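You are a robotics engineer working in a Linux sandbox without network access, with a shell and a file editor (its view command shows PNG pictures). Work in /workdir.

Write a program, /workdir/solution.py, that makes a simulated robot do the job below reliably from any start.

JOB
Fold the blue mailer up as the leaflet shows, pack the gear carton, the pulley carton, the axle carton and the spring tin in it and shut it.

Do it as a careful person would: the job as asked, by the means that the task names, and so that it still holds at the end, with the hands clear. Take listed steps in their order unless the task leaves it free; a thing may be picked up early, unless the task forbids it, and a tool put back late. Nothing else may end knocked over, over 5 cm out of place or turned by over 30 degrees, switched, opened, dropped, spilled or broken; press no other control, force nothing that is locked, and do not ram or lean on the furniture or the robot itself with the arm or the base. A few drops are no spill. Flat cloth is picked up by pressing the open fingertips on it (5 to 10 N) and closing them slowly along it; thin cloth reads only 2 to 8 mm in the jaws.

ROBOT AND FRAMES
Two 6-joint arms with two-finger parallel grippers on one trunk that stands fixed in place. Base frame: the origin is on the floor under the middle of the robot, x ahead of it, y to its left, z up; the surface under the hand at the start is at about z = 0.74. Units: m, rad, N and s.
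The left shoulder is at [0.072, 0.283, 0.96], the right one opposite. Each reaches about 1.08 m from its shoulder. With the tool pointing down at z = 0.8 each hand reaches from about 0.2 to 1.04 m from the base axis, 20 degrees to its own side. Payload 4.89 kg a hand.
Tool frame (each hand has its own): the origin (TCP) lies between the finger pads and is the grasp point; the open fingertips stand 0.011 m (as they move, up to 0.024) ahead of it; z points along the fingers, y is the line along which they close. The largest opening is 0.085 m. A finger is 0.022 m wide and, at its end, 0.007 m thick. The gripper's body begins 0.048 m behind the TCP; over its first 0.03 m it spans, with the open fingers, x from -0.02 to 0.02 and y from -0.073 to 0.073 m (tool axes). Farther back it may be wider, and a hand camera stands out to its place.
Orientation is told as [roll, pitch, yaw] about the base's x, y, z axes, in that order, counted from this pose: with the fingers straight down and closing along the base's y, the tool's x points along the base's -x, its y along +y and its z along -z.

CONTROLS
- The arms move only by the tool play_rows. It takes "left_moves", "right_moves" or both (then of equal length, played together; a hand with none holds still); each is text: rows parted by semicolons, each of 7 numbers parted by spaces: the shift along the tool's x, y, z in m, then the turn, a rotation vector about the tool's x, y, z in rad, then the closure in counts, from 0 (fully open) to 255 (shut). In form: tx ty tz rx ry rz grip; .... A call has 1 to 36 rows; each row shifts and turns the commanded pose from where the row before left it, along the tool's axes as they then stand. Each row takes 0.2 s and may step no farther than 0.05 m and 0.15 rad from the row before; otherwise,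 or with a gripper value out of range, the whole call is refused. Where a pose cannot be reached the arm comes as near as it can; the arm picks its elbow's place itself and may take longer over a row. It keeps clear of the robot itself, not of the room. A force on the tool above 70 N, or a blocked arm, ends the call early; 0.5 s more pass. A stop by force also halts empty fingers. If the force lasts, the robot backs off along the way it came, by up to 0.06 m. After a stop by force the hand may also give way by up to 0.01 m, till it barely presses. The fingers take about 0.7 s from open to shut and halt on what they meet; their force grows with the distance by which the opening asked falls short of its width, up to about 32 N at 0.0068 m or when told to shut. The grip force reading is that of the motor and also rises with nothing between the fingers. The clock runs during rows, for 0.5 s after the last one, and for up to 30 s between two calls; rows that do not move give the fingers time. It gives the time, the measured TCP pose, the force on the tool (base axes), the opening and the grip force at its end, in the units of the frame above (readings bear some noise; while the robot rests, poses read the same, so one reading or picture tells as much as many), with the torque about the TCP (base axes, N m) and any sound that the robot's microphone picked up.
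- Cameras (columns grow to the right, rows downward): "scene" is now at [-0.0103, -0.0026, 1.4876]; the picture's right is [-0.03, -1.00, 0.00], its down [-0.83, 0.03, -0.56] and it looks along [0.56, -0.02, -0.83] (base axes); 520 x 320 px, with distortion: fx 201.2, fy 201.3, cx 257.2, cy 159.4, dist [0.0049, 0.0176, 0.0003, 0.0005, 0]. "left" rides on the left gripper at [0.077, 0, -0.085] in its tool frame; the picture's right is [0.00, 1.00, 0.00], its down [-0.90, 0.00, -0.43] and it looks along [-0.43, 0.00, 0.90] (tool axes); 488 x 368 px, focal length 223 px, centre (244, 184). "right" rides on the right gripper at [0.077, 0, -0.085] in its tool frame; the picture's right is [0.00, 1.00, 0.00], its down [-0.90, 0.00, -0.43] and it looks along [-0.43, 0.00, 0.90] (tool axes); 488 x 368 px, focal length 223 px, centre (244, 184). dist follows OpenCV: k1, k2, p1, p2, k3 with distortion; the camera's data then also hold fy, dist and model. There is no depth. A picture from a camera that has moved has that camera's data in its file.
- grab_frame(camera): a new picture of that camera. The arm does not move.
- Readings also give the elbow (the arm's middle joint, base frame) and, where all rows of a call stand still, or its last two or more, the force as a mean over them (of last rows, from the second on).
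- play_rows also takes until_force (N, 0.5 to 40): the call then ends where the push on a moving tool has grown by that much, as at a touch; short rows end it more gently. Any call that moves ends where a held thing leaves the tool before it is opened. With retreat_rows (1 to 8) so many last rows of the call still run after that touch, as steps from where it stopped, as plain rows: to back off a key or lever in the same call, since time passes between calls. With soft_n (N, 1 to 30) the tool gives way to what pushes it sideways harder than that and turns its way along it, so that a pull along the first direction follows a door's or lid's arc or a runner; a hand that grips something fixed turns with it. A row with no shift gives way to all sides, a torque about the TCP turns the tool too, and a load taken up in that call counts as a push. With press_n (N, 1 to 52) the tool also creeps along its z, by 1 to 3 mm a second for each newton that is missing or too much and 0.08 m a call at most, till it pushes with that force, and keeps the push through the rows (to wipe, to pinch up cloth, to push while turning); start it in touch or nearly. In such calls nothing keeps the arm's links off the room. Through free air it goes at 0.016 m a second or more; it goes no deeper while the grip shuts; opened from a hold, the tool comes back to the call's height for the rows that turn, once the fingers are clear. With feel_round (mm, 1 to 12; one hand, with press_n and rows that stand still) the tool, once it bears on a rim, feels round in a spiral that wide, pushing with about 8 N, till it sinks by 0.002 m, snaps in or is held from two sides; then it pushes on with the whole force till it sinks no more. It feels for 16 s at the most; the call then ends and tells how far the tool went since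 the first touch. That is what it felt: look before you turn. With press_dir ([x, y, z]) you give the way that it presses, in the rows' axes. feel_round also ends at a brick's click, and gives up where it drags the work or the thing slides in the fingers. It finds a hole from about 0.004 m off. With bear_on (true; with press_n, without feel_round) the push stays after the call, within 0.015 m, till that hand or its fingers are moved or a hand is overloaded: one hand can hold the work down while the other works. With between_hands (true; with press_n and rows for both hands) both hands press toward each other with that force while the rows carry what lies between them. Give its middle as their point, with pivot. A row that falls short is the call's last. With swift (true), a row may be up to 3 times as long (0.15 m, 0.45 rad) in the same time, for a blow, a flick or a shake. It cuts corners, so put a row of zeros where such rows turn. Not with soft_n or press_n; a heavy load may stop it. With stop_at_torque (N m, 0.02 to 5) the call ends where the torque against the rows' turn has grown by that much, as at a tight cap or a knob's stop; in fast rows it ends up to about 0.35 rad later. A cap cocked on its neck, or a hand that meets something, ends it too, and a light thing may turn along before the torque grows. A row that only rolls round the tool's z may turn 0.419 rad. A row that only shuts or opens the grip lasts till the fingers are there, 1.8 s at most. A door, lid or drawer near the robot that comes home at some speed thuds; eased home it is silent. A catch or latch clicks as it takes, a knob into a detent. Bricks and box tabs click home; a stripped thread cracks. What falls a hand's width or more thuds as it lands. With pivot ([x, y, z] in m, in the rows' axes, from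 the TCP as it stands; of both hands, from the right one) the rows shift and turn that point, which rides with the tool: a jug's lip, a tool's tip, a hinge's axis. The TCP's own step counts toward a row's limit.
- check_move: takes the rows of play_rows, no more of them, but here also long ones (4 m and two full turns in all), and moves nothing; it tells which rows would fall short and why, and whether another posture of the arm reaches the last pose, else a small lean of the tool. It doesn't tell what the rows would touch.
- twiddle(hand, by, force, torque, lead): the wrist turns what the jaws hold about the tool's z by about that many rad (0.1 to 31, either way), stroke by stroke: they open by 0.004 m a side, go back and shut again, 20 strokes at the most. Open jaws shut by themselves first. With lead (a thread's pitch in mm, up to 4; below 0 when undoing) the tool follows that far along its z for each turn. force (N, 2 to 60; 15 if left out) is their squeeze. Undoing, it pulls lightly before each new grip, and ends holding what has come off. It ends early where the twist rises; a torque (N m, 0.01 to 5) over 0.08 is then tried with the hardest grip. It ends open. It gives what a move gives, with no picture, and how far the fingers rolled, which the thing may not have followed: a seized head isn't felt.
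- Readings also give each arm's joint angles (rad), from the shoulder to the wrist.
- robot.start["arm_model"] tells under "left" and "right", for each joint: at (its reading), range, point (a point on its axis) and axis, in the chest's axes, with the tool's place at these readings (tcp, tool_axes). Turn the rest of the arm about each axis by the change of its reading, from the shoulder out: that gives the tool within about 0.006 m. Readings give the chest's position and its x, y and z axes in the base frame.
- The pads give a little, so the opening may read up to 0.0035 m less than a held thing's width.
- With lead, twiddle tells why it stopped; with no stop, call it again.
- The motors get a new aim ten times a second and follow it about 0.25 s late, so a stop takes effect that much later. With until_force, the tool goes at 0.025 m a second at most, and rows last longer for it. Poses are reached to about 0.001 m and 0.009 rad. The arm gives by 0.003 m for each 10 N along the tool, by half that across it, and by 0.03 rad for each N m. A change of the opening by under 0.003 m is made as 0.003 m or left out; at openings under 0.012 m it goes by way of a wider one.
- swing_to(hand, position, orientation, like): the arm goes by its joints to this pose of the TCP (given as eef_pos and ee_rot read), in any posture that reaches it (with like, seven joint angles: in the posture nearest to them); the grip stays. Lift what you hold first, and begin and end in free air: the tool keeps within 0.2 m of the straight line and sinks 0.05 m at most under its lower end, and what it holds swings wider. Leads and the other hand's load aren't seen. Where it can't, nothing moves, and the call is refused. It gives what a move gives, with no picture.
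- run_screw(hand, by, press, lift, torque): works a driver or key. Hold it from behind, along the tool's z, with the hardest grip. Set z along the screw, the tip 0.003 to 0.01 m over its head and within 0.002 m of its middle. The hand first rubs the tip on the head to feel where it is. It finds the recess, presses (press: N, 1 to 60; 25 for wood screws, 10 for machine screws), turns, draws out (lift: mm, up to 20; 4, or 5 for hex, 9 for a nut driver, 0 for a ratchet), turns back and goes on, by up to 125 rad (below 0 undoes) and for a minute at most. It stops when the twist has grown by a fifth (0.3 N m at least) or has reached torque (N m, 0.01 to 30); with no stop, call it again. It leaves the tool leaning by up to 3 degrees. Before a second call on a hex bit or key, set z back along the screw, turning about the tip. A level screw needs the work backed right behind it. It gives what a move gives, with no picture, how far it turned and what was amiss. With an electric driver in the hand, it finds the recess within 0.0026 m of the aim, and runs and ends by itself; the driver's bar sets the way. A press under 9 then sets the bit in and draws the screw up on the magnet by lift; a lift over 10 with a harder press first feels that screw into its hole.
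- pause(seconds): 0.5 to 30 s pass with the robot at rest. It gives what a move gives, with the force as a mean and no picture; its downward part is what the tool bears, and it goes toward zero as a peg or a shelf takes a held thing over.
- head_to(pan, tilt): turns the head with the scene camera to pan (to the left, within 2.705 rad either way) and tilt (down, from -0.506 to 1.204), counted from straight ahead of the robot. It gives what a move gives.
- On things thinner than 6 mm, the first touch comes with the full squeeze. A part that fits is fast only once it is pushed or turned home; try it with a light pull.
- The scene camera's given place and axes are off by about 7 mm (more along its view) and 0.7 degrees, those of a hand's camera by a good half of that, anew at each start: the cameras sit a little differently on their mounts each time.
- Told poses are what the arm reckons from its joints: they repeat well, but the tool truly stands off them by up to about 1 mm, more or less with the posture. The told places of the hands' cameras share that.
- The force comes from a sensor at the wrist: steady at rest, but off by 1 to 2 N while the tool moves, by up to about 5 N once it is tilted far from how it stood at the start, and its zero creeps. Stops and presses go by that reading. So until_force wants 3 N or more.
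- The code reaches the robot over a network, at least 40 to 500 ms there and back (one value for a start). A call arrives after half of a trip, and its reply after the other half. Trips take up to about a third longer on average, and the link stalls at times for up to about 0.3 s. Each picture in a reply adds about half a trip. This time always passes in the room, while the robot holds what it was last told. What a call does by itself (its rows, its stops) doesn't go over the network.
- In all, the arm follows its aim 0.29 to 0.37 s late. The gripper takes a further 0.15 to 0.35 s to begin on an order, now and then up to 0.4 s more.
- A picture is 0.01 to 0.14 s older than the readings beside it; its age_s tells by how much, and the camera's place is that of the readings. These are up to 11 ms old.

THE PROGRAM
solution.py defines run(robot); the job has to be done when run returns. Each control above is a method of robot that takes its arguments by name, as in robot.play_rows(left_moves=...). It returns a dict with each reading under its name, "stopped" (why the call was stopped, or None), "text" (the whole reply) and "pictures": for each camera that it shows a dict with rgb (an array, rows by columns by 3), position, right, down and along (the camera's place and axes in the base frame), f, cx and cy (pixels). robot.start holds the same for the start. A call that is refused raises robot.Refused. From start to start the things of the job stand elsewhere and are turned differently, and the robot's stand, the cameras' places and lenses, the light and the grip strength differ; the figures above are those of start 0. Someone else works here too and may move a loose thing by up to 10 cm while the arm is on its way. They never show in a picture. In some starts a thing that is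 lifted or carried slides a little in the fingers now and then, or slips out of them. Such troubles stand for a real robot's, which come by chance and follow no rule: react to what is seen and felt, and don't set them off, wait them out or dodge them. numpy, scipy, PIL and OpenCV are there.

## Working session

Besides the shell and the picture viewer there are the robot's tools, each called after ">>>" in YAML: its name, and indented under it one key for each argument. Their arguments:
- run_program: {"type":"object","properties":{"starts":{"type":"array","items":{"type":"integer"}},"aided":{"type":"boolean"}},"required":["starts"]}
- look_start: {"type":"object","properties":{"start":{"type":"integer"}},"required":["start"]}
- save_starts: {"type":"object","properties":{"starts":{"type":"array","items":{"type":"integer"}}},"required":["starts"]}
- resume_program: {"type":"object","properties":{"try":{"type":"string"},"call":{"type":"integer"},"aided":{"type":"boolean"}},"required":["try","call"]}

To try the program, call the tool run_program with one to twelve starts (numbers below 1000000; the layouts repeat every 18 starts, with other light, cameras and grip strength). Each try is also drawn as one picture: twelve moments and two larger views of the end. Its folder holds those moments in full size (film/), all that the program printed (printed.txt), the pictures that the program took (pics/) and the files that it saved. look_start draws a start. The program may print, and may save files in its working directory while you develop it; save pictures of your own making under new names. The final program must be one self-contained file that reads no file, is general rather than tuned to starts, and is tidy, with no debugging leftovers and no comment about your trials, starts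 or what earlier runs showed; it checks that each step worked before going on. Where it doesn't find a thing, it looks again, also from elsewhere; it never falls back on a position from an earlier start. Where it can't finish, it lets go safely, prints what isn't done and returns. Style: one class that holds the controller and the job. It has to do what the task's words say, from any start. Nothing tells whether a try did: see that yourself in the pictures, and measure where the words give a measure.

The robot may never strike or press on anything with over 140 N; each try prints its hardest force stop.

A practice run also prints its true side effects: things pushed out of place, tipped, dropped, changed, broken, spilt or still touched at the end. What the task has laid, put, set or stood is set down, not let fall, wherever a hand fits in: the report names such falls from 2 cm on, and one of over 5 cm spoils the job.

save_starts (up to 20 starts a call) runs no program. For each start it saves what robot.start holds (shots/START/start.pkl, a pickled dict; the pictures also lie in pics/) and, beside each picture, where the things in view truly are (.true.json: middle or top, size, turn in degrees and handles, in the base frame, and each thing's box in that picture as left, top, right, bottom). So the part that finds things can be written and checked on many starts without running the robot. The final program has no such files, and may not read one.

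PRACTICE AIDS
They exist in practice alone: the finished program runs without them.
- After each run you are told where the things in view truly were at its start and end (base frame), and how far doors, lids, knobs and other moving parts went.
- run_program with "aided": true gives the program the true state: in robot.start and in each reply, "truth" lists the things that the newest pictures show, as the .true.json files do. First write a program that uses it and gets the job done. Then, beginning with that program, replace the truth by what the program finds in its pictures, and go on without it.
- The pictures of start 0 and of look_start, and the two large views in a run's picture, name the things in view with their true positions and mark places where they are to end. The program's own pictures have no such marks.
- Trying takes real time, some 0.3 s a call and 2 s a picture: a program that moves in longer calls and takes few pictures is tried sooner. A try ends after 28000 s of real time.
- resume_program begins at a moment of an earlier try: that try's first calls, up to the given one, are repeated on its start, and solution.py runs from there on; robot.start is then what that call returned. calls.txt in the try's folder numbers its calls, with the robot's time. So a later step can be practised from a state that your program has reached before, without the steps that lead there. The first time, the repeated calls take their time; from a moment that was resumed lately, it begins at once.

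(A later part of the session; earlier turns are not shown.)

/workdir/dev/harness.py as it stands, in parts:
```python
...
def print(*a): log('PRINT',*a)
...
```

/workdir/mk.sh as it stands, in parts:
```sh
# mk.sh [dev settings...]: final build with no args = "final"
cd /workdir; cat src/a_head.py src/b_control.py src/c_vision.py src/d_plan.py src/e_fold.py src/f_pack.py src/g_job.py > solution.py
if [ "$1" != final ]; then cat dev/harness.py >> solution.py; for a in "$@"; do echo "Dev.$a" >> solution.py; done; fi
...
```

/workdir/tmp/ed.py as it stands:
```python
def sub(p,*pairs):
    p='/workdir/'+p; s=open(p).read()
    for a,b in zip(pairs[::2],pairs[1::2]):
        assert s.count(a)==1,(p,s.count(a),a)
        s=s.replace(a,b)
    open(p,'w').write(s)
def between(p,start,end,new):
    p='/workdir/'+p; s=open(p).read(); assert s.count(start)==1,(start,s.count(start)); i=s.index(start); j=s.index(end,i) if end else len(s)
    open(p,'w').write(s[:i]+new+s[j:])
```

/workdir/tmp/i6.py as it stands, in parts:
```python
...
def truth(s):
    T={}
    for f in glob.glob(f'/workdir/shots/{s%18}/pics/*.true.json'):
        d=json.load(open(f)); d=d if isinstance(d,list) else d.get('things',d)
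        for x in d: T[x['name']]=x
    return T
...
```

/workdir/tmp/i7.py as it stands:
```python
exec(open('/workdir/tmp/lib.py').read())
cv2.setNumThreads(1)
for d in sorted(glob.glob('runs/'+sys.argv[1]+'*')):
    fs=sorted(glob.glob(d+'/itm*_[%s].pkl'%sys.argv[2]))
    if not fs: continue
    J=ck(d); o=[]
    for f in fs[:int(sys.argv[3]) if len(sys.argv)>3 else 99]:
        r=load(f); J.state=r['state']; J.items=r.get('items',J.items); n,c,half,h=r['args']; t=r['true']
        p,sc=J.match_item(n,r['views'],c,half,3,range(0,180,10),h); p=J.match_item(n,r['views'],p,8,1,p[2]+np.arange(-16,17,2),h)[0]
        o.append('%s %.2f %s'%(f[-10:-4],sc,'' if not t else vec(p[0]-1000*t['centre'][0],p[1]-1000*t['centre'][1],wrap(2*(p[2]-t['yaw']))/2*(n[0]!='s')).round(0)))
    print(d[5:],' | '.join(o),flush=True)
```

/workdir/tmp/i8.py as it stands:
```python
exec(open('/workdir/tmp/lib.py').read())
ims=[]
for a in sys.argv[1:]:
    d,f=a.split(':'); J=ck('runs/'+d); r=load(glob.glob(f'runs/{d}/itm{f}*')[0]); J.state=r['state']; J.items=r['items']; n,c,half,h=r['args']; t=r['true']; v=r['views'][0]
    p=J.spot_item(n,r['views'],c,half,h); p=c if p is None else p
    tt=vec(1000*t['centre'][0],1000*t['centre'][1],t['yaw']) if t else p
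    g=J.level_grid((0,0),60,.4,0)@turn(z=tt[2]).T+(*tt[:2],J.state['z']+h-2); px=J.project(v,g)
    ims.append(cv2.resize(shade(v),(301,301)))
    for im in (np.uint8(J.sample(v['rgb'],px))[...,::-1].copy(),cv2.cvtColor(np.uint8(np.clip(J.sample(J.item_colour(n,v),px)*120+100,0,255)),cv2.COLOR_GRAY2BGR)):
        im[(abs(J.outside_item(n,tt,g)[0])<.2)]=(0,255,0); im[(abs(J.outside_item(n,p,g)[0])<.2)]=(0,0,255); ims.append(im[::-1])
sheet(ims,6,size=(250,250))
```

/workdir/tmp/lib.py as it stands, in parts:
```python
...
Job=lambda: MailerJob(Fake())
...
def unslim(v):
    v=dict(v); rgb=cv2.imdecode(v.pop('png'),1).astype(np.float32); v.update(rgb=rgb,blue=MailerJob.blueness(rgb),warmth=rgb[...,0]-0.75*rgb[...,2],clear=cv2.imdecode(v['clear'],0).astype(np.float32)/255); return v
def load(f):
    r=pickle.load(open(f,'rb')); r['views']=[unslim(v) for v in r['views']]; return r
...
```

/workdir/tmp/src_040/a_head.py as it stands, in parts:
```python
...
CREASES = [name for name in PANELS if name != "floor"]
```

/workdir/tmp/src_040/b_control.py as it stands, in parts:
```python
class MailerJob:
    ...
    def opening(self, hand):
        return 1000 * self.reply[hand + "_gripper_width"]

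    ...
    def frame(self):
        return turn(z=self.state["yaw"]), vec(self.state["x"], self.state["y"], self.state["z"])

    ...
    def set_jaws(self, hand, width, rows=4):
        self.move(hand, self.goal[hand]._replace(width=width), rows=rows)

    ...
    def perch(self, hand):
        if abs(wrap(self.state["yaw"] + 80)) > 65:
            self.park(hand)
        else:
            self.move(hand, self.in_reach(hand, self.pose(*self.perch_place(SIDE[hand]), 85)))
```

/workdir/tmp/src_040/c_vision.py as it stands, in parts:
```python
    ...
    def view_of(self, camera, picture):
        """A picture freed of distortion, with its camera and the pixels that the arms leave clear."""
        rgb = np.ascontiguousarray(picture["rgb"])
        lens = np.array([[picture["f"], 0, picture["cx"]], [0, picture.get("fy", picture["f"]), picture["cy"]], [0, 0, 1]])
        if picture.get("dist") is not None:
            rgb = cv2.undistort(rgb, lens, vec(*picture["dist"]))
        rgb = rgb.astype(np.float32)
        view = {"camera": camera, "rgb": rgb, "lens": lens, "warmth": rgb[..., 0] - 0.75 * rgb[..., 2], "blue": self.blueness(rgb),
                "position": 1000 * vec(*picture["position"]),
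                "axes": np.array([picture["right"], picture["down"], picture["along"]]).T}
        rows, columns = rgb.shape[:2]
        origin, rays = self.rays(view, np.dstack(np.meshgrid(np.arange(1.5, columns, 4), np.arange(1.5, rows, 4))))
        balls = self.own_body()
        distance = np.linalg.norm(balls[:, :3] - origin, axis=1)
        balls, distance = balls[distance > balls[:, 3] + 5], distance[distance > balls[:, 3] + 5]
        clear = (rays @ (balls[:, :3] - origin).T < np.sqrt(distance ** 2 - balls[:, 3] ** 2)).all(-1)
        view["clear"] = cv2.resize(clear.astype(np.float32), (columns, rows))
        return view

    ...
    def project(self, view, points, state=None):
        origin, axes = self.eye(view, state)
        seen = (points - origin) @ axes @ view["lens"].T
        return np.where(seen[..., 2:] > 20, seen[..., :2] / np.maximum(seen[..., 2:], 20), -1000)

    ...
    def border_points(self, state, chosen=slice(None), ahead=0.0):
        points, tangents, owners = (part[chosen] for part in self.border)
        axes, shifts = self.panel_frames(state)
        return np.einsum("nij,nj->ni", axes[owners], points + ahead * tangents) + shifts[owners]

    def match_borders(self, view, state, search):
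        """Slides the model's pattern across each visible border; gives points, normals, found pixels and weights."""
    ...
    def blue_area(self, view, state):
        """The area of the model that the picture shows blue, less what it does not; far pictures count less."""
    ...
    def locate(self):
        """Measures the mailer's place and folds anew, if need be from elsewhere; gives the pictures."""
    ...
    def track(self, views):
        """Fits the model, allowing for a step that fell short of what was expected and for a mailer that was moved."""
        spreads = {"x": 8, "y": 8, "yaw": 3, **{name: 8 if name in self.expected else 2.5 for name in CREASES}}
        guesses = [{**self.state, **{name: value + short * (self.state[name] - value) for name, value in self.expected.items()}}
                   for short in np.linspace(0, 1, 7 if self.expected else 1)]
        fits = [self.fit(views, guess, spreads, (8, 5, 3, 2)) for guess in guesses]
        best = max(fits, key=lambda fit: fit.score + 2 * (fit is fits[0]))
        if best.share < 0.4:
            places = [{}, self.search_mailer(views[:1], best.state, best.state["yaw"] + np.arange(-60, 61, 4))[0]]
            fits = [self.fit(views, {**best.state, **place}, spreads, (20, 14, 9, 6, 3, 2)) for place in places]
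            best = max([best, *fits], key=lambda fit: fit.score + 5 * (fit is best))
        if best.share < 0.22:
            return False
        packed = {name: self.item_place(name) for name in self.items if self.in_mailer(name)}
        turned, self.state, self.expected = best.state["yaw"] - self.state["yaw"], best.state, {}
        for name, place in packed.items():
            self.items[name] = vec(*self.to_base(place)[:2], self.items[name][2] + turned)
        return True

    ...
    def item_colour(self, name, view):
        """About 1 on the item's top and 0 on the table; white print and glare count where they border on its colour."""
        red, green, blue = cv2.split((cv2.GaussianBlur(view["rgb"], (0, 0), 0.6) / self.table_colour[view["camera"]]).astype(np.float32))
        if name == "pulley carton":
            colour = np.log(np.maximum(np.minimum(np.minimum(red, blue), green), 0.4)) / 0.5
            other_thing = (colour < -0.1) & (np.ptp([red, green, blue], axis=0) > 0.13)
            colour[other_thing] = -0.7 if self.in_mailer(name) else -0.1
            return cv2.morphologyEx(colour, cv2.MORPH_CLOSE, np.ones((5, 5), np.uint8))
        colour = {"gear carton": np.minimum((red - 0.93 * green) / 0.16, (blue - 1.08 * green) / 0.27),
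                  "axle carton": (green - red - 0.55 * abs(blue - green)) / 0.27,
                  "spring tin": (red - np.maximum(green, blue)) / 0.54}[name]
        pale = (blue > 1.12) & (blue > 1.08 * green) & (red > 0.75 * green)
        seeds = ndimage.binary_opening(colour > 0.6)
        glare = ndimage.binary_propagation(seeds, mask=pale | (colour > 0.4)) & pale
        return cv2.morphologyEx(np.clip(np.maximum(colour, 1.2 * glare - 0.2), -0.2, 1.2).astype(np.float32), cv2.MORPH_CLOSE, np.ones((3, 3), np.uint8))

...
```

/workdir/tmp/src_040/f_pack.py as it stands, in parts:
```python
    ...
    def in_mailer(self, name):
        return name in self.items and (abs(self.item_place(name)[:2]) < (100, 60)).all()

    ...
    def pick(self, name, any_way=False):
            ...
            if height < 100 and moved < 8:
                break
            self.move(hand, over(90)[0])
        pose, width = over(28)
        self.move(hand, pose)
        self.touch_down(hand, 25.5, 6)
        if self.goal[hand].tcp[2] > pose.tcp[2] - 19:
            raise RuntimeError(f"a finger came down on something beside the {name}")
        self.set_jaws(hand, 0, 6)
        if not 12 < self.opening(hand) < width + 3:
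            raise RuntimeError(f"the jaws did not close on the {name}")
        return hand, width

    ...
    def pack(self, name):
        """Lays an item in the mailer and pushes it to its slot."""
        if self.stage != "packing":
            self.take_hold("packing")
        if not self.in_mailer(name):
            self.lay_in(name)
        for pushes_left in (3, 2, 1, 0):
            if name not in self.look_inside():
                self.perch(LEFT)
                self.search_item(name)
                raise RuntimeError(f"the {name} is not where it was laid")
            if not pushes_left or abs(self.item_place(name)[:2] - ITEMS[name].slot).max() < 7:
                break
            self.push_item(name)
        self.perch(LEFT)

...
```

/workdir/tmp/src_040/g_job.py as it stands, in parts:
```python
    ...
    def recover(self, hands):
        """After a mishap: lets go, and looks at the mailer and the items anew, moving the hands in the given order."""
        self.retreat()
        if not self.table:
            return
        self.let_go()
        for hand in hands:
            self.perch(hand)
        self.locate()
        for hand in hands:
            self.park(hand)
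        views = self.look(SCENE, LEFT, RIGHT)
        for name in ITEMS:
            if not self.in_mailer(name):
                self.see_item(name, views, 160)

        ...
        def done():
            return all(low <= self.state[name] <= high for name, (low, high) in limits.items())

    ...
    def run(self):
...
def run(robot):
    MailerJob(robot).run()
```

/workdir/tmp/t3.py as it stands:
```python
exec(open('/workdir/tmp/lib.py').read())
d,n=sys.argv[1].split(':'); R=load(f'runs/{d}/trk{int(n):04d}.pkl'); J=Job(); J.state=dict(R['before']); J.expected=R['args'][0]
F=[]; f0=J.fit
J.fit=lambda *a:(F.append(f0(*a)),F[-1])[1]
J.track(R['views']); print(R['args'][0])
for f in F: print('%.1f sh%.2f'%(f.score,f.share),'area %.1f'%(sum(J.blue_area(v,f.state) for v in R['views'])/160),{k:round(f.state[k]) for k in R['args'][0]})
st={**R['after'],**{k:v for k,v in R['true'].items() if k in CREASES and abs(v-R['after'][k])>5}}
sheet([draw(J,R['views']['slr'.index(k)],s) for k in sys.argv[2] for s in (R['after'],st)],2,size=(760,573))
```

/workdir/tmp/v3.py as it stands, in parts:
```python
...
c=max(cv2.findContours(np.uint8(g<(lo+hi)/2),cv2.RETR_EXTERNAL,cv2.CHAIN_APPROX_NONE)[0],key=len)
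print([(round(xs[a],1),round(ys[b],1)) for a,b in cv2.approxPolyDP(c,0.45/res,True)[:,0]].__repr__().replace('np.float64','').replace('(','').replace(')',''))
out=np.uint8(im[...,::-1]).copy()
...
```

View /workdir/tmp/a.png

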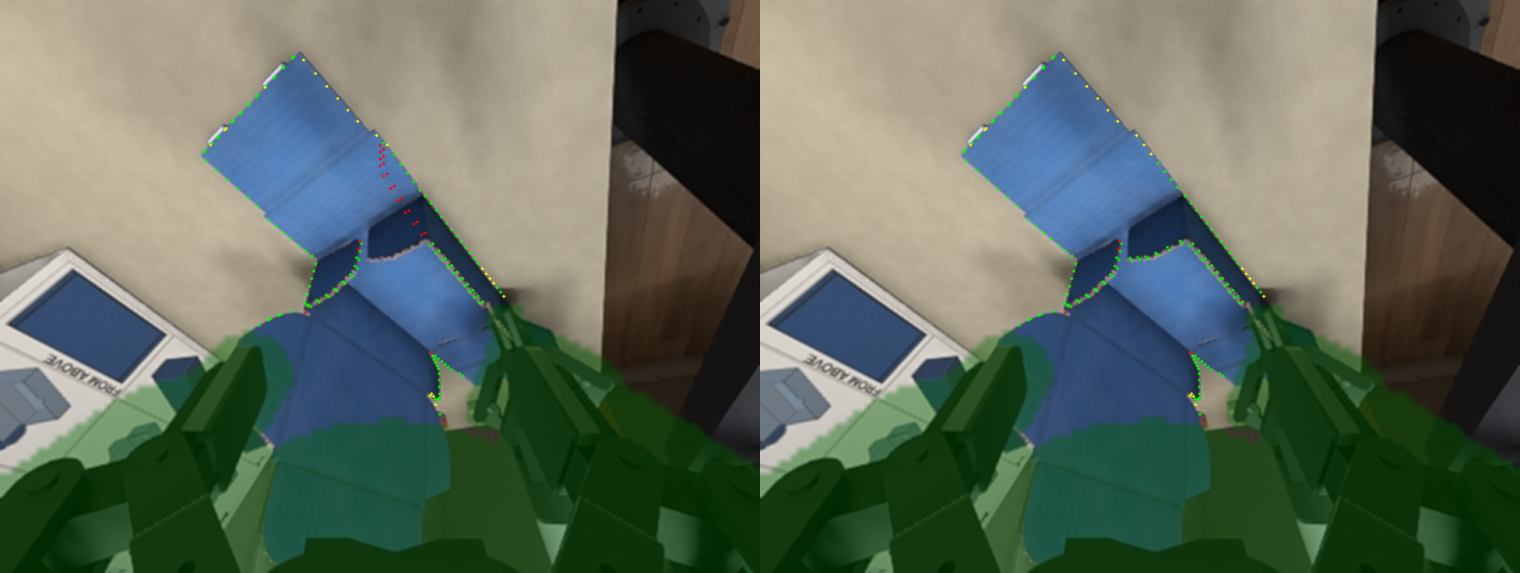

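```bash
cd /workdir && cat > tmp/t4.py <<'E'
"""features of every hypothesis, for real steps and for 'step did nothing' cases -> tmp/hyp_RUN.pkl"""
exec(open('/workdir/tmp/lib.py').read())
cv2.setNumThreads(1)
def feats(J,views,st):
    o=[]
    for v in views:
        ch,n,found,w=J.match_borders(v,st,2); miss=((J.project(v,J.border_points(st)[ch],st)-found)*n).sum(1) if len(ch) else np.zeros(0)
        o.append(((w/(1+(miss/1.2)**2)).sum(),len(w),np.linalg.norm(v['position']-J.frame[1]),J.blue_area(v,st)/160))
    return np.array(o)
def case(R,before,exp,truth):
    J=Job(); J.state=dict(before); J.expected=exp; F=[]; f0=J.fit; J.fit=lambda *a:(F.append(f0(*a)),F[-1])[1]; J.track(R['views']); J.state=dict(before)
    return [(max(abs(f.state[k]-truth[k]) for k in exp if k in CREASES),feats(J,R['views'],f.state),f.score) for f in F[:7]]
for d in sys.argv[1:]:
    out=[]; prev=None
    for f in sorted(glob.glob(f'runs/{d}/trk*.pkl')):
        R=load(f); exp=R['args'][0] if isinstance(R['args'][0],dict) else None
        if exp and 'x' not in exp and 'before' in R:
            out.append((d+':'+f[-8:-4]+' '+list(exp)[0],'real',case(R,R['before'],exp,{**exp,**R['true']})))
            if prev is not None: out.append((d+':'+f[-8:-4]+' '+list(exp)[0],'undone',case(prev,R['before'],exp,R['before'])))
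        prev=R
    pickle.dump(out,open(f'tmp/hyp_{d}.pkl','wb'))
E
(python3 tmp/t4.py 040_start54 038_start40 & python3 tmp/t4.py 040_start67 038_start38; wait); cat > tmp/t5.py <<'E'
import pickle,glob,numpy as np
C=[c for f in glob.glob('/workdir/tmp/hyp_*.pkl') for c in pickle.load(open(f,'rb'))]
def margins(pen,pw,ar,bonus):
    out=[]
    for name,kind,H in C:
        sc=[(np.minimum(1,350/F[:,2])**pw*(F[:,0]-pen*F[:,1])).sum()+ar*F[:,3].sum()+bonus*(i==0) for i,(e,F,_) in enumerate(H)]
        g=[s for s,h in zip(sc,H) if h[0]<10]; b=[s for s,h in zip(sc,H) if h[0]>14]
        if g and b: out.append((round(max(g)-max(b),1),name,kind))
    return sorted(out)
for a in [(.15,0,1,2),(.3,0,1,2),(.15,2,1,2),(.3,1,1,2),(.3,2,1,2),(.4,2,1,2),(.5,2,1,2),(.4,2,.5,2),(.4,3,1,2)]:
    m=margins(*a); print(a,len(m),[(x[0],x[1][9:],x[2][0]) for x in m[:5]])
E
python3 tmp/t5.py | sed 's/np.float64//g'
```

```text
(0.15, 0, 1, 2) 57 [((-0.4), '67:0215 right front ear', 'r'), ((1.9), '54:0433 left wing', 'u'), ((2.3), '67:0215 right front ear', 'u'), ((2.4), '54:0197 right front ear', 'r'), ((2.5), '67:0352 right outer wall', 'r')]
(0.3, 0, 1, 2) 57 [((-1.5), '67:0636 lid', 'r'), ((1.8), '67:0242 left back ear', 'r'), ((2.2), '54:0433 left wing', 'u'), ((2.2), '67:0215 right front ear', 'r'), ((2.3), '67:0215 right front ear', 'u')]
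(0.15, 2, 1, 2) 57 [((-2.1), '67:0215 right front ear', 'u'), ((-1.6), '54:0354 right wing', 'r'), ((0.1), '54:0433 left wing', 'u'), ((0.8), '67:0250 left front ear', 'u'), ((2.1), '54:0354 right wing', 'u')]
(0.3, 1, 1, 2) 57 [((-0.6), '67:0215 right front ear', 'u'), ((0.8), '54:0433 left wing', 'u'), ((1.0), '54:0354 right wing', 'r'), ((1.4), '67:0250 left front ear', 'u'), ((2.0), '67:0242 left back ear', 'r')]
(0.3, 2, 1, 2) 57 [((-1.8), '67:0215 right front ear', 'u'), ((-1.7), '54:0354 right wing', 'r'), ((0.3), '54:0433 left wing', 'u'), ((0.7), '67:0250 left front ear', 'u'), ((2.1), '54:0354 right wing', 'u')]
(0.4, 2, 1, 2) 57 [((-1.6), '67:0215 right front ear', 'u'), ((-0.9), '54:0354 right wing', 'r'), ((0.5), '54:0433 left wing', 'u'), ((0.7), '67:0250 left front ear', 'u'), ((1.1), '67:0242 left back ear', 'r')]
(0.5, 2, 1, 2) 57 [((-1.4), '67:0215 right front ear', 'u'), ((0.1), '54:0189 right back ear', 'r'), ((0.1), '67:0242 left back ear', 'r'), ((0.3), '67:0250 left front ear', 'u'), ((0.5), '54:0224 left back ear', 'r')]
(0.4, 2, 0.5, 2) 57 [((-0.7), '67:0215 right front ear', 'u'), ((0.1), '54:0354 right wing', 'r'), ((0.4), '54:0189 right back ear', 'r'), ((0.6), '54:0224 left back ear', 'r'), ((0.6), '54:0433 left wing', 'u')]
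(0.4, 3, 1, 2) 57 [((-2.1), '67:0215 right front ear', 'u'), ((-2.0), '54:0354 right wing', 'r'), ((0.2), '54:0433 left wing', 'u'), ((0.3), '67:0250 left front ear', 'u'), ((1.3), '67:0242 left back ear', 'r')]
```

```bash
cd /workdir && cat > tmp/t6.py <<'E'
import pickle,glob,numpy as np,sys
np.set_printoptions(precision=1,suppress=True,linewidth=200)
for name,kind,H in [c for f in glob.glob('/workdir/tmp/hyp_*.pkl') for c in pickle.load(open(f,'rb'))]:
    if any(a in name+kind[0] for a in sys.argv[1:]):
        print(name,kind)
        for e,F,s in H: print('  %3.0f'%e,F[:,[0,1,3]].ravel())
E
python3 tmp/t6.py "67:0215 right front earr" "54:0189 right back earr" "67:0242 left back earr";python3 tmp/t3.py 040_start67:215 sl >/dev/null
```

```text
040_start54:0189 right back ear real
    2 [116.7 181.  123.8   4.9  15.  303.   99.7 170.  347.4]
   17 [112.6 180.  123.    4.8  15.  303.2  94.5 165.  347.2]
   34 [109.8 176.  122.    4.9  15.  303.1  97.1 153.  347. ]
   53 [107.3 169.  121.1   4.8  15.  303.2  91.8 148.  342.2]
   71 [105.5 168.  119.9   4.9  15.  303.1  90.8 146.  335.5]
   87 [104.2 175.  119.3   4.9  15.  303.   90.9 143.  329.9]
  107 [104.8 181.  119.9   4.9  15.  303.2  93.1 160.  327.5]
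040_start67:0215 right front ear real
    1 [100.5 167.   93.4  13.   16.  336.6  93.  157.  393.4]
   20 [ 99.6 167.   93.5  13.   16.  336.7  90.  154.  393.4]
   38 [ 99.6 167.   93.5  13.   16.  336.7  89.4 157.  393.4]
   57 [ 99.6 167.   93.5  13.   16.  336.6  89.4 165.  393.4]
   76 [ 99.6 167.   93.5  13.   16.  336.6  89.4 165.  393.4]
   92 [104.  171.   93.7  12.7  16.  336.6  94.7 170.  393.1]
  114 [ 95.2 169.   92.4  12.9  16.  336.7  90.6 164.  392. ]
040_start67:0242 left back ear real
    0 [ 55.8  96.  136.8  91.8 149.  389.7  25.7  38.  321.2]
   18 [ 55.7  95.  136.8  87.  148.  389.8  25.7  38.  321.2]
   34 [ 56.   96.  136.7  89.  136.  389.3  25.3  38.  321.1]
   49 [ 56.1  96.  136.8  84.5 133.  385.5  24.9  38.  320.9]
   67 [ 56.2  96.  136.7  80.8 129.  379.3  24.9  38.  320.9]
   88 [ 56.2  96.  136.8  78.8 125.  371.3  24.8  38.  320.9]
  105 [ 56.2  96.  136.7  83.  140.  369.3  24.8  38.  320.9]
```

View /workdir/tmp/a.png

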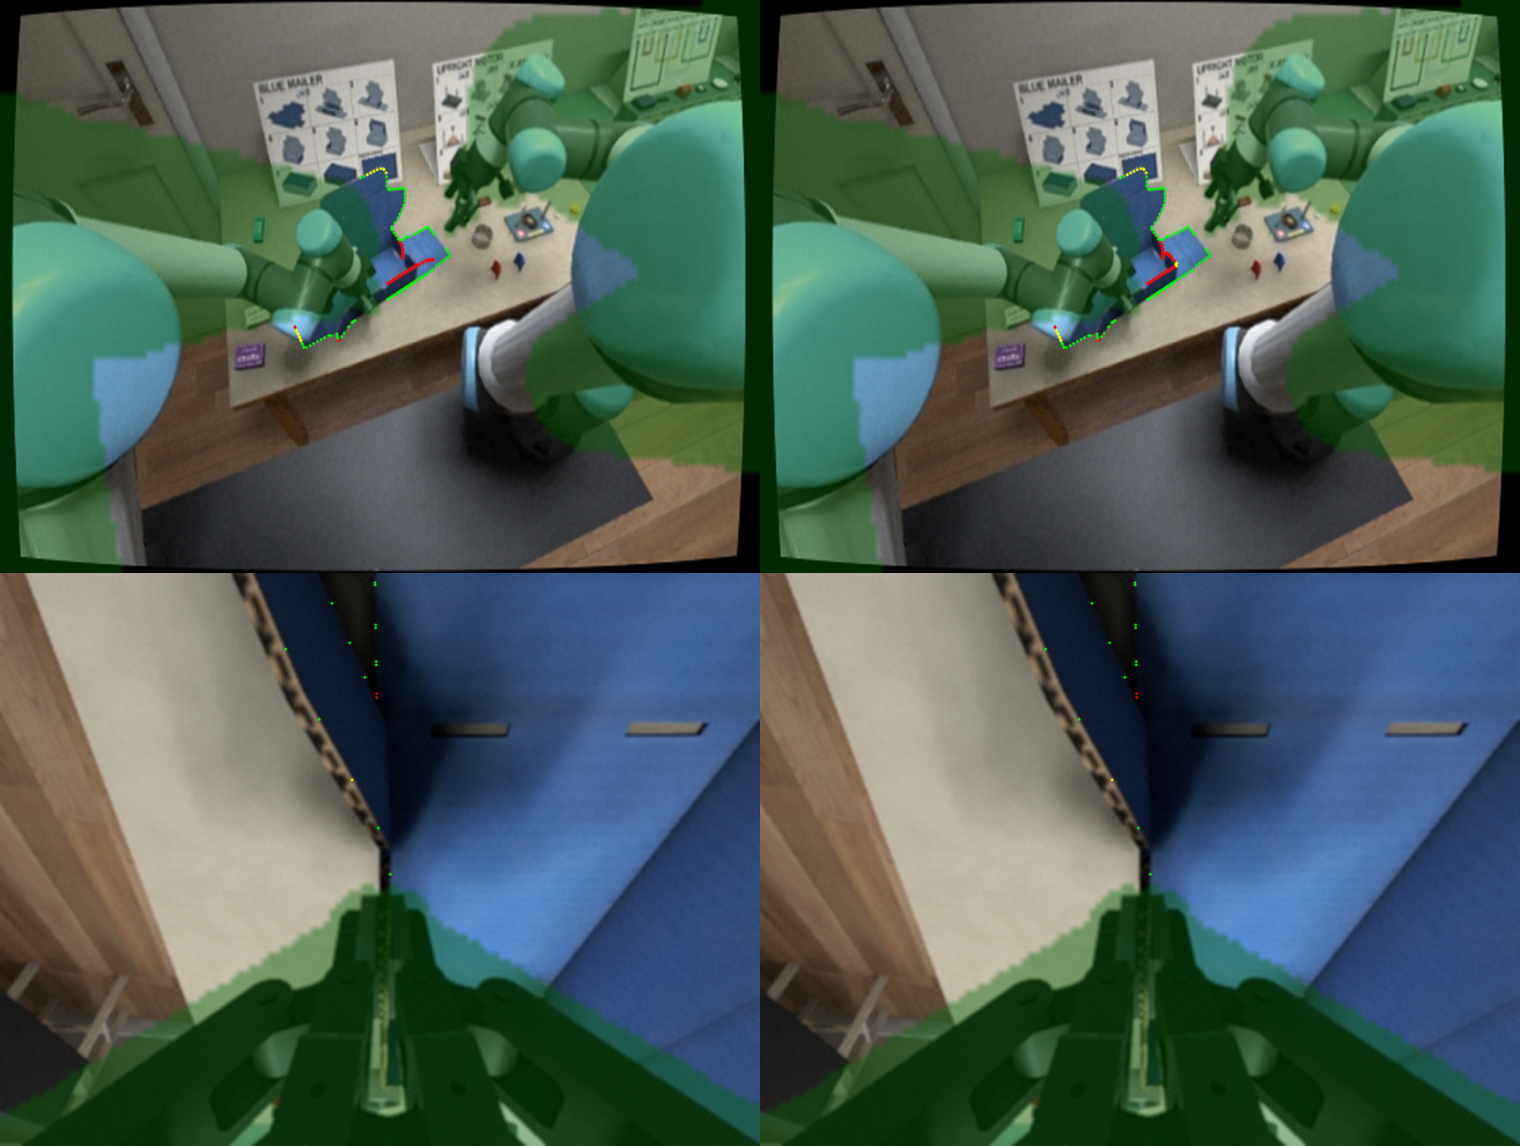

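```bash
cd /workdir && cat > tmp/t7.py <<'E'
"""tracker variants on recorded tracks: python3 tmp/t7.py K run..."""
exec(open('/workdir/tmp/t4.py').read().split('for d in sys.argv')[0])
K=float(sys.argv[1]); C=[]; E=[]
for d in sys.argv[2:]:
    prev=None
    for f in sorted(glob.glob(f'runs/{d}/trk*.pkl')):
        R=load(f); exp=R['args'][0]
        for v in R['views']: v['warmth']=(v['rgb'][...,0]-K*v['rgb'][...,2])
        if exp and 'x' not in exp:
            C.append((d+':'+f[-8:-4]+' '+list(exp)[0],'real',case(R,R['before'],exp,{**exp,**R['true']})))
            if prev is not None: C.append((d+':'+f[-8:-4]+' '+list(exp)[0],'undone',case(prev,R['before'],exp,R['before'])))
        J=Job(); J.state=dict(R['before']); J.expected=exp; J.track(R['views']); E.append([J.state[k]-R['true'].get(k,np.nan) for k in('x','y','yaw','front','back','lid','tuck','left wing','right wing','right front ear')])
        prev=R
exec(open('tmp/t5.py').read().split('for c in pickle.load(open(f,\'rb\'))]')[1].split('for a in')[0])
print('K',K,'rms',np.sqrt(np.nanmean(np.square(E),0)),'max',np.nanmax(np.abs(E),0))
for a in [(.15,0,1,2),(.3,0,1,2),(.3,1,1,2)]:
    m=margins(*a); print(a,len(m),[(float(x[0]),x[1][9:],x[2][0]) for x in m[:6]])
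E
(python3 tmp/t7.py 0.75 040_start54 040_start67 > tmp/o1.txt & python3 tmp/t7.py 0.4 040_start54 040_start67; wait; cat tmp/o1.txt)
```

```text
K 0.4 rms [1.49 1.3  0.42 0.73 0.78 2.34 1.85 1.96 1.83 1.68] max [2.46 2.89 1.39 1.54 1.75 6.9  8.83 5.04 4.13 3.87]
(0.15, 0, 1, 2) 54 [(1.9, '54:0433 left wing', 'u'), (2.3, '54:0197 right front ear', 'r'), (2.4, '54:0338 right outer wall', 'r'), (2.5, '67:0352 right outer wall', 'r'), (2.8, '67:0215 right front ear', 'r'), (3.1, '67:0285 left outer wall', 'r')]
(0.3, 0, 1, 2) 54 [(-3.1, '54:0626 lid', 'r'), (1.9, '67:0242 left back ear', 'r'), (2.2, '54:0338 right outer wall', 'r'), (2.2, '54:0433 left wing', 'u'), (2.2, '67:0352 right outer wall', 'r'), (3.0, '67:0285 left outer wall', 'r')]
(0.3, 1, 1, 2) 54 [(-0.2, '54:0399 right wing', 'u'), (-0.0, '54:0354 right wing', 'r'), (0.8, '54:0433 left wing', 'u'), (1.8, '67:0250 left front ear', 'u'), (2.1, '67:0352 right outer wall', 'r'), (2.2, '54:0338 right outer wall', 'r')]
K 0.75 rms [ 1.73  1.4   0.39  1.08  0.82  2.39  1.87  1.94  1.95 12.64] max [ 2.66  3.17  1.48  2.13  1.95  6.9   8.89  5.    4.17 92.15]
(0.15, 0, 1, 2) 54 [(-0.4, '67:0215 right front ear', 'r'), (1.9, '54:0433 left wing', 'u'), (2.3, '67:0215 right front ear', 'u'), (2.4, '54:0197 right front ear', 'r'), (2.5, '67:0352 right outer wall', 'r'), (2.6, '54:0338 right outer wall', 'r')]
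(0.3, 0, 1, 2) 54 [(-1.5, '67:0636 lid', 'r'), (1.8, '67:0242 left back ear', 'r'), (2.2, '54:0433 left wing', 'u'), (2.2, '67:0215 right front ear', 'r'), (2.3, '67:0215 right front ear', 'u'), (2.3, '67:0250 left front ear', 'u')]
(0.3, 1, 1, 2) 54 [(-0.6, '67:0215 right front ear', 'u'), (0.8, '54:0433 left wing', 'u'), (1.0, '54:0354 right wing', 'r'), (1.4, '67:0250 left front ear', 'u'), (2.0, '67:0242 left back ear', 'r'), (2.8, '67:0250 left front ear', 'r')]
```

```bash
cd /workdir && python3 - <<'E'
exec(open('tmp/ed.py').read())
sub('src/c_vision.py','0.75 * rgb[..., 2]','0.4 * rgb[..., 2]','fit.score + 2 * (fit is fits[0])','fit.score + 3 * (fit is fits[0])')
sub('tmp/lib.py','0.75*rgb','0.4*rgb')
sub('src/g_job.py','''        self.perch(hand)
        self.locate()
        if not done():
            raise''','''        self.perch(hand)
        expected = self.expected
        self.locate()
        if not done():
            self.expected = expected
            raise''')
sub('src/f_pack.py','''        self.set_jaws(hand, 0, 6)
        if not 12 < self.opening(hand) < width + 3:''','''        self.set_jaws(hand, width - 12, 6)
        if abs(self.opening(hand) - width + 2) > 5:''')
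E
awk '/^=== 14/,/^END/' runs/040_start54/log.txt | grep -E "ITEM|HELD|push_item|touch_down|^===" | cut -c1-110 | tail -62; python3 tmp/i8.py 040_start54:0567_p 040_start54:0567_a 040_start54:0591_a 040_start67:0606_a
```

```text
#481 push_item L 37.3 25.1 90.3 e 0.0 -0.4 0.3 F 0 -0 0 w0 o 0 -1 0 
#482 push_item L 37.6 25.2 32.7 e 0.4 -0.3 0.7 F 0 0 0 w0 o 0 -1 -1 
#483 touch_down L 37.6 25.3 8.5 e 0.4 -0.2 0.5 F 0 0 0 w0 o 0 -0 -0 
#484 push_item L -7.3 25.6 8.7 e 0.1 0.1 0.7 F 1 0 0 w0 o 0 -1 -0 
#485 push_item L -1.2 25.4 8.5 e 0.2 -0.1 0.5 F 0 0 -0 w0 o 0 -1 -0 
ITEM #490 gear carton -54 19 180 err -2.9 -1.3 0.0 tilt0 z752
#491 push_item L -50.5 -25.1 89.8 e -0.5 0.4 -0.2 F 1 0 0 w0 o 0 -1 -0 
#492 push_item L -50.4 -25.1 31.5 e -0.5 0.5 -0.5 F -0 0 1 w0 o 1 -1 -0 
#493 touch_down L -50.3 -25.0 7.7 e -0.4 0.6 -0.3 F 0 0 1 w0 o 0 -1 0 
#494 push_item L -49.6 -8.7 7.2 e 0.3 0.4 -0.8 F 0 -0 0 w0 o 1 -0 -0 
#495 push_item L -49.9 -15.0 7.3 e 0.0 0.1 -0.7 F 0 -0 0 w0 o 0 -1 -0 
ITEM #500 gear carton -53 24 180 err -2.6 -1.6 0.0 tilt0 z752
=== 15 packing the pulley carton  call 501 sim 1127 real 2341 cpu 46 mem 204
ITEM #504 pulley carton -388 105 204 err 1.4 0.5 0.0 tilt0 z749
ITEM #506 pulley carton -388 105 204 err 1.4 0.5 0.0 tilt0 z749
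#508 touch_down L -386.4 107.6 4.4 e 1.0 2.2 -1.9 F -0 0 0 w73 o 0 -1 -0 
#516 touch_down L -15.2 -27.6 3.9 e -0.4 0.4 7.9 F 1 0 1 w60 o 1 -1 1 
HELD pulley carton 0.0 -2.8 -11.0 tilt 0
ITEM #524 gear carton -54 26 182 err -0.5 -0.5 2.0 tilt0 z752
ITEM #524 pulley carton -15 -22 178 err 1.4 0.6 -1.0 tilt0 z752
#525 push_item L 30.1 -22.2 89.3 e -0.1 0.2 -0.7 F -0 0 1 w0 o 0 -0 1 
#526 push_item L 29.9 -22.4 31.4 e -0.2 0.1 -0.6 F 0 0 1 w0 o 0 -1 1 
#527 touch_down L 29.9 -22.5 7.8 e -0.3 -0.0 -0.2 F 0 0 0 w0 o 0 -1 0 
#528 push_item L -16.3 -22.2 7.8 e 0.3 0.3 -0.2 F 1 0 0 w0 o 1 -1 1 
#529 push_item L -10.7 -22.1 7.7 e -0.1 0.4 -0.3 F -0 0 -0 w0 o 1 -0 1 
ITEM #534 gear carton -54 26 182 err -0.6 -0.5 2.0 tilt0 z752
ITEM #534 pulley carton -59 -24 182 err 1.5 0.3 1.0 tilt0 z752
=== 16 packing the axle carton  call 535 sim 1188 real 2418 cpu 49 mem 204
ITEM #538 axle carton -272 -145 176 err 0.4 0.5 0.0 tilt0 z748
ITEM #540 axle carton -271 -145 176 err 0.4 -0.5 0.0 tilt0 z748
#542 touch_down L -270.2 -145.5 2.8 e 0.8 -0.8 -1.0 F -0 0 0 w40 o 0 -1 -0 
#549 touch_down L 43.3 2.1 5.0 e 1.3 0.1 9.0 F 0 0 1 w26 o -0 -1 -0 
HELD axle carton -1.3 0.4 -16.8 tilt 0
ITEM #557 gear carton -53 25 180 err -1.6 -1.5 0.0 tilt0 z752
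ITEM #557 pulley carton -59 -24 180 err 1.5 0.3 -1.0 tilt0 z752
ITEM #557 axle carton 41 1 176 err -0.4 0.7 -4.0 tilt0 z751
#558 push_item L 40.7 -33.0 89.5 e -0.1 -0.3 -0.5 F -0 -0 0 w0 o -0 -0 -0 
#559 push_item L 40.5 -32.8 31.8 e -0.3 -0.1 -0.2 F 0 0 0 w0 o -0 -1 -0 
#560 touch_down L 40.7 -32.5 7.6 e -0.0 0.2 -0.4 F 0 0 0 w0 o -0 -1 0 
#561 push_item L 39.9 11.5 7.6 e -0.9 -0.5 -0.4 F 0 -1 -0 w0 o 0 -1 0 
#562 push_item L 40.2 5.8 7.4 e -0.6 -0.3 -0.6 F 0 0 -0 w0 o 0 -1 -0 
ITEM #567 gear carton -54 26 182 err -0.5 -0.5 2.0 tilt0 z752
ITEM #567 pulley carton NONE  tilt0 z752
ITEM #567 axle carton 41 33 170 err -2.5 0.1 -9.0 BAD tilt0 z751
=== 17 packing the spring tin  call 568 sim 1247 real 2494 cpu 52 mem 204
ITEM #571 spring tin -330 22 60 err 1.4 0.5 0.0 tilt0 z749
ITEM #573 spring tin -330 22 60 err 1.4 0.5 0.0 tilt0 z749
#575 touch_down L -329.4 21.9 6.6 e 0.2 0.1 0.9 F 0 0 1 w66 o 0 -0 -1 
#583 touch_down L 25.9 -14.0 6.8 e -0.1 -1.0 10.9 F 0 1 1 w52 o 0 -1 -0 
HELD spring tin 0.3 -1.5 -15.4 tilt 0
ITEM #591 gear carton -54 26 182 err -0.6 -0.6 2.0 tilt0 z752
ITEM #591 pulley carton -59 -24 180 err 1.5 0.2 -1.0 tilt0 z752
ITEM #591 axle carton 41 34 164 err -1.7 0.1 -15.0 BAD tilt0 z751
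ITEM #591 spring tin 26 -13 60 err 2.3 0.7 0.0 tilt0 z752
=== 18 checking the contents  call 592 sim 1288 real 2550 cpu 54 mem 204
ITEM #596 gear carton -54 26 180 err -0.6 -0.5 0.0 tilt0 z752
ITEM #596 pulley carton -59 -24 182 err 1.4 0.2 1.0 tilt0 z752
ITEM #596 axle carton 40 39 182 err 3.4 2.1 3.0 tilt0 z751
ITEM #596 spring tin 26 -13 60 err 2.3 0.7 0.0 tilt0 z752
=== 19 shutting the lid  call 597 sim 1296 real 2562 cpu 55 mem 204
#607 touch_down R 111.5 -4.7 63.9 e -0.8 0.3 6.8 F 1 -0 0 w50 o -0 0 -0 
#617 touch_down L 0.8 -44.9 61.8 e 0.9 -0.0 1.8 F -1 -1 6 w0 o 1 -3 23 
```

View /workdir/tmp/a.png

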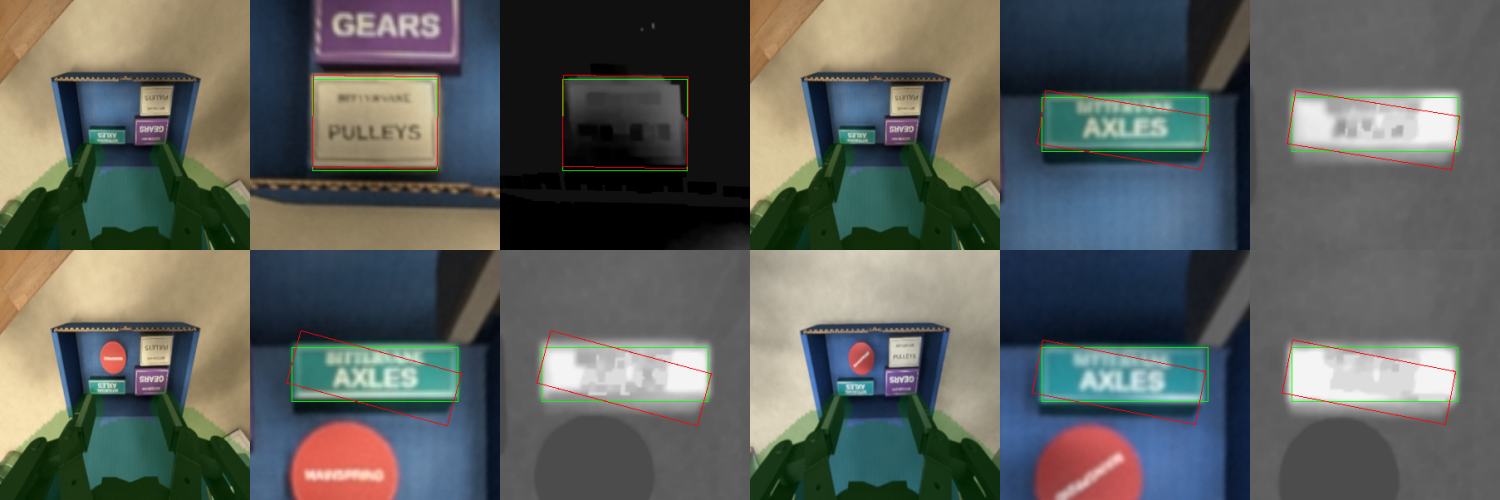

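```bash
cd /workdir && python3 - <<'E'
exec(open('tmp/ed.py').read())
sub('src/c_vision.py','''            other_thing = (colour < -0.1) & (np.ptp([red, green, blue], axis=0) > 0.13)
            colour[other_thing] = -0.7 if self.in_mailer(name) else -0.1
''','''            if not self.in_mailer(name):
                colour[(colour < -0.1) & (np.ptp([red, green, blue], axis=0) > 0.13)] = -0.1
''')
E
python3 tmp/i7.py 040 p; awk '/^=== 19/,/^END/' runs/040_start54/log.txt | cut -c1-150;  awk '/^=== 19/,/^END/' runs/040_start67/log.txt | grep -E "shut_lid|touch|bear"| cut -c1-150
```

```text
040_start54 0071_p 0.33 [0. 0. 0.] | 0073_p 0.25 [ 0. -1.  0.] | 0086_p 0.41 [ 1. -1.  0.] | 0368_p 0.42 [1. 0. 0.] | 0504_p 0.51 [1. 0. 0.] | 0506_p 0.51 [1. 0. 0.] | 0524_p 1.28 [ 1. -0.  1.] | 0534_p 1.16 [ 2.  0. -1.] | 0557_p 1.16 [ 2.  0. -1.] | 0567_p 0.98 [3. 0. 1.] | 0591_p 1.16 [ 2.  0. -1.] | 0596_p 1.18 [ 2.  0. -1.]
040_start67 0063_p 0.36 [0. 1. 0.] | 0065_p 0.34 [0. 1. 0.] | 0078_p 0.39 [1. 2. 0.] | 0449_p 0.44 [0. 1. 0.] | 0513_p 0.41 [1. 2. 0.] | 0515_p 0.37 [0. 2. 0.] | 0533_p 1.38 [1. 2. 1.] | 0543_p 1.22 [0. 1. 0.] | 0567_p 1.20 [0. 1. 0.] | 0577_p 1.20 [0. 1. 0.] | 0601_p 1.21 [0. 1. 0.] | 0606_p 1.21 [0. 1. 0.]
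=== 19 shutting the lid  call 597 sim 1296 real 2562 cpu 55 mem 204
TRK #600 0.1s sh0.55 @ 557 -31 -76 err 2.5 -0.7 -0.3 front=90 back=90? lid=-29? tuck=51 lfe=90? lbe=91? low=90 lr=93 liw=86 lw=93(+5) rfe=90? rbe=91? 
PLAN shutting 0 557 -31 -76 -> 557 -31 -76 0.0s
#601 perch L -169.8 -69.9 200.5 e 0.2 0.1 0.5 F 0 -0 -0 w85 o 1 -1 -0 
#602 perch R 170.3 -70.2 199.8 e 0.2 -0.2 -0.2 F -0 -0 0 w85 o -0 -0 -0 
TRK #605 0.1s sh0.56 @ 556 -31 -76 err 2.4 -0.7 -0.4 front=90 back=90? lid=-29? tuck=51 lfe=90? lbe=91? low=90 lr=93 liw=86 lw=93(+5) rfe=90? rbe=91? 
#606 hold_rim R 111.7 -4.8 77.0 e -0.6 0.2 -0.1 F 0 0 -0 w50 o -0 0 -0 
#607 touch_down R 111.5 -4.7 63.9 e -0.8 0.3 6.8 F 1 -0 0 w50 o -0 0 -0 
#608 bear_down R 111.2 -4.2 63.7 e -0.9 0.8 -0.6 F -0 -4 23 w52 o -0 0 -0 
TRK #611 0.1s sh0.58 @ 556 -30 -77 err 1.6 -0.5 -0.8 front=90 back=90 lid=-32(+2) tuck=51 lfe=90 lbe=91? low=90? lr=93 liw=87? lw=93 rfe=90? rbe=91? r
#612 shut_lid L 0.1 129.9 204.3 e 0.1 0.0 -0.2 F -0 1 0 w0 o 2 -4 25 
#613 shut_lid L -0.0 -36.2 143.7 e -0.1 -1.3 2.0 F -1 -3 5 w0 o 2 -3 23 
#614 shut_lid L -0.1 -59.8 68.1 e -0.1 -3.1 0.9 F 1 -6 2 w0 o 1 -3 24 
#615 shut_lid L 0.1 -73.3 67.5 e 0.1 -0.9 0.4 F -0 0 -0 w0 o 1 -3 24 
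#616 shut_lid L 1.3 -44.7 105.2 e 1.3 0.2 0.2 F 0 1 0 w0 o 1 -3 24 
#617 touch_down L 0.8 -44.9 61.8 e 0.9 -0.0 1.8 F -1 -1 6 w0 o 1 -3 23 
#619 rise L 0.3 -44.8 147.6 e -0.5 0.0 -2.4 F 0 1 -0 w0 o 1 -3 24 
#620 rise R 111.0 -3.2 118.7 e -1.2 -1.3 -30.9 F 0 -1 -1 w50 o -0 0 -0 stopped in row 3 (right hand): the held thing left the tool; the commanded pose
#621 rise R 111.6 -2.6 149.3 e -0.4 -0.6 -0.4 F 0 -0 -0 w50 o 0 0 -0 
#622 perch R 170.3 -69.8 200.7 e 0.3 0.2 0.7 F -0 -0 -0 w85 o -0 0 -0 
#623 perch L -169.5 -69.7 200.2 e 0.6 0.3 0.1 F -0 0 -0 w85 o 0 -1 -0 
TRK #626 0.9s sh0.70 @ 558 -30 -77 err 2.0 -0.1 0.3 front=89 back=91(+2) lid=92(-4) tuck=88? lfe=90 lbe=90(+2) low=90 lr=93 liw=87 lw=93 rfe=90? rbe=9
#627 set_jaws L -170.7 -72.1 200.0 e -0.8 -0.4 -0.2 F 0 0 -0 w85 o -0 -1 0 
#628 set_jaws R 169.9 -72.5 200.7 e 0.0 0.0 0.0 F -0 -1 0 w85 o 0 0 -1 
PRINT The mailer is folded, packed and shut.
END sim 1360 {'front': 89, 'back': 91, 'lid': 92, 'low': 90, 'lr': 93, 'liw': 87, 'lw': 93, 'row': 90, 'rr': 93, 'riw': 86, 'rw': 92} {'g': '-56 27 12
#617 touch_down R 112.4 -4.7 63.8 e 0.1 0.3 6.6 F 1 -1 0 w50 o -1 0 1 
#618 bear_down R 112.0 -4.2 63.5 e -0.3 0.8 -0.8 F -1 -4 25 w53 o -1 -0 1 
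#622 shut_lid L 0.5 127.7 204.3 e 0.6 -0.4 0.4 F 1 0 1 w0 o -0 -4 25 
#623 shut_lid L 0.1 -36.2 148.0 e 0.0 -1.7 2.0 F -1 -2 5 w0 o -0 -3 24 
#624 shut_lid L -0.3 -61.8 68.6 e -0.2 -3.0 1.4 F -1 -5 3 w0 o -0 -2 24 
#625 shut_lid L 0.2 -74.8 67.6 e 0.3 -0.2 0.5 F -2 0 1 w0 o 0 -3 24 
#626 shut_lid L 0.0 -45.6 105.9 e -0.0 -0.6 0.9 F -0 0 1 w0 o 0 -2 24 
#627 touch_down L 0.1 -45.9 61.7 e 0.0 -1.0 1.7 F -1 -2 5 w0 o 0 -3 24 
```

```bash
cd /workdir && python3 tmp/i8.py 040_start54:0071_p 040_start54:0073_p 040_start67:0065_p 038_start41:0074_p
```

```text
(no output)
```

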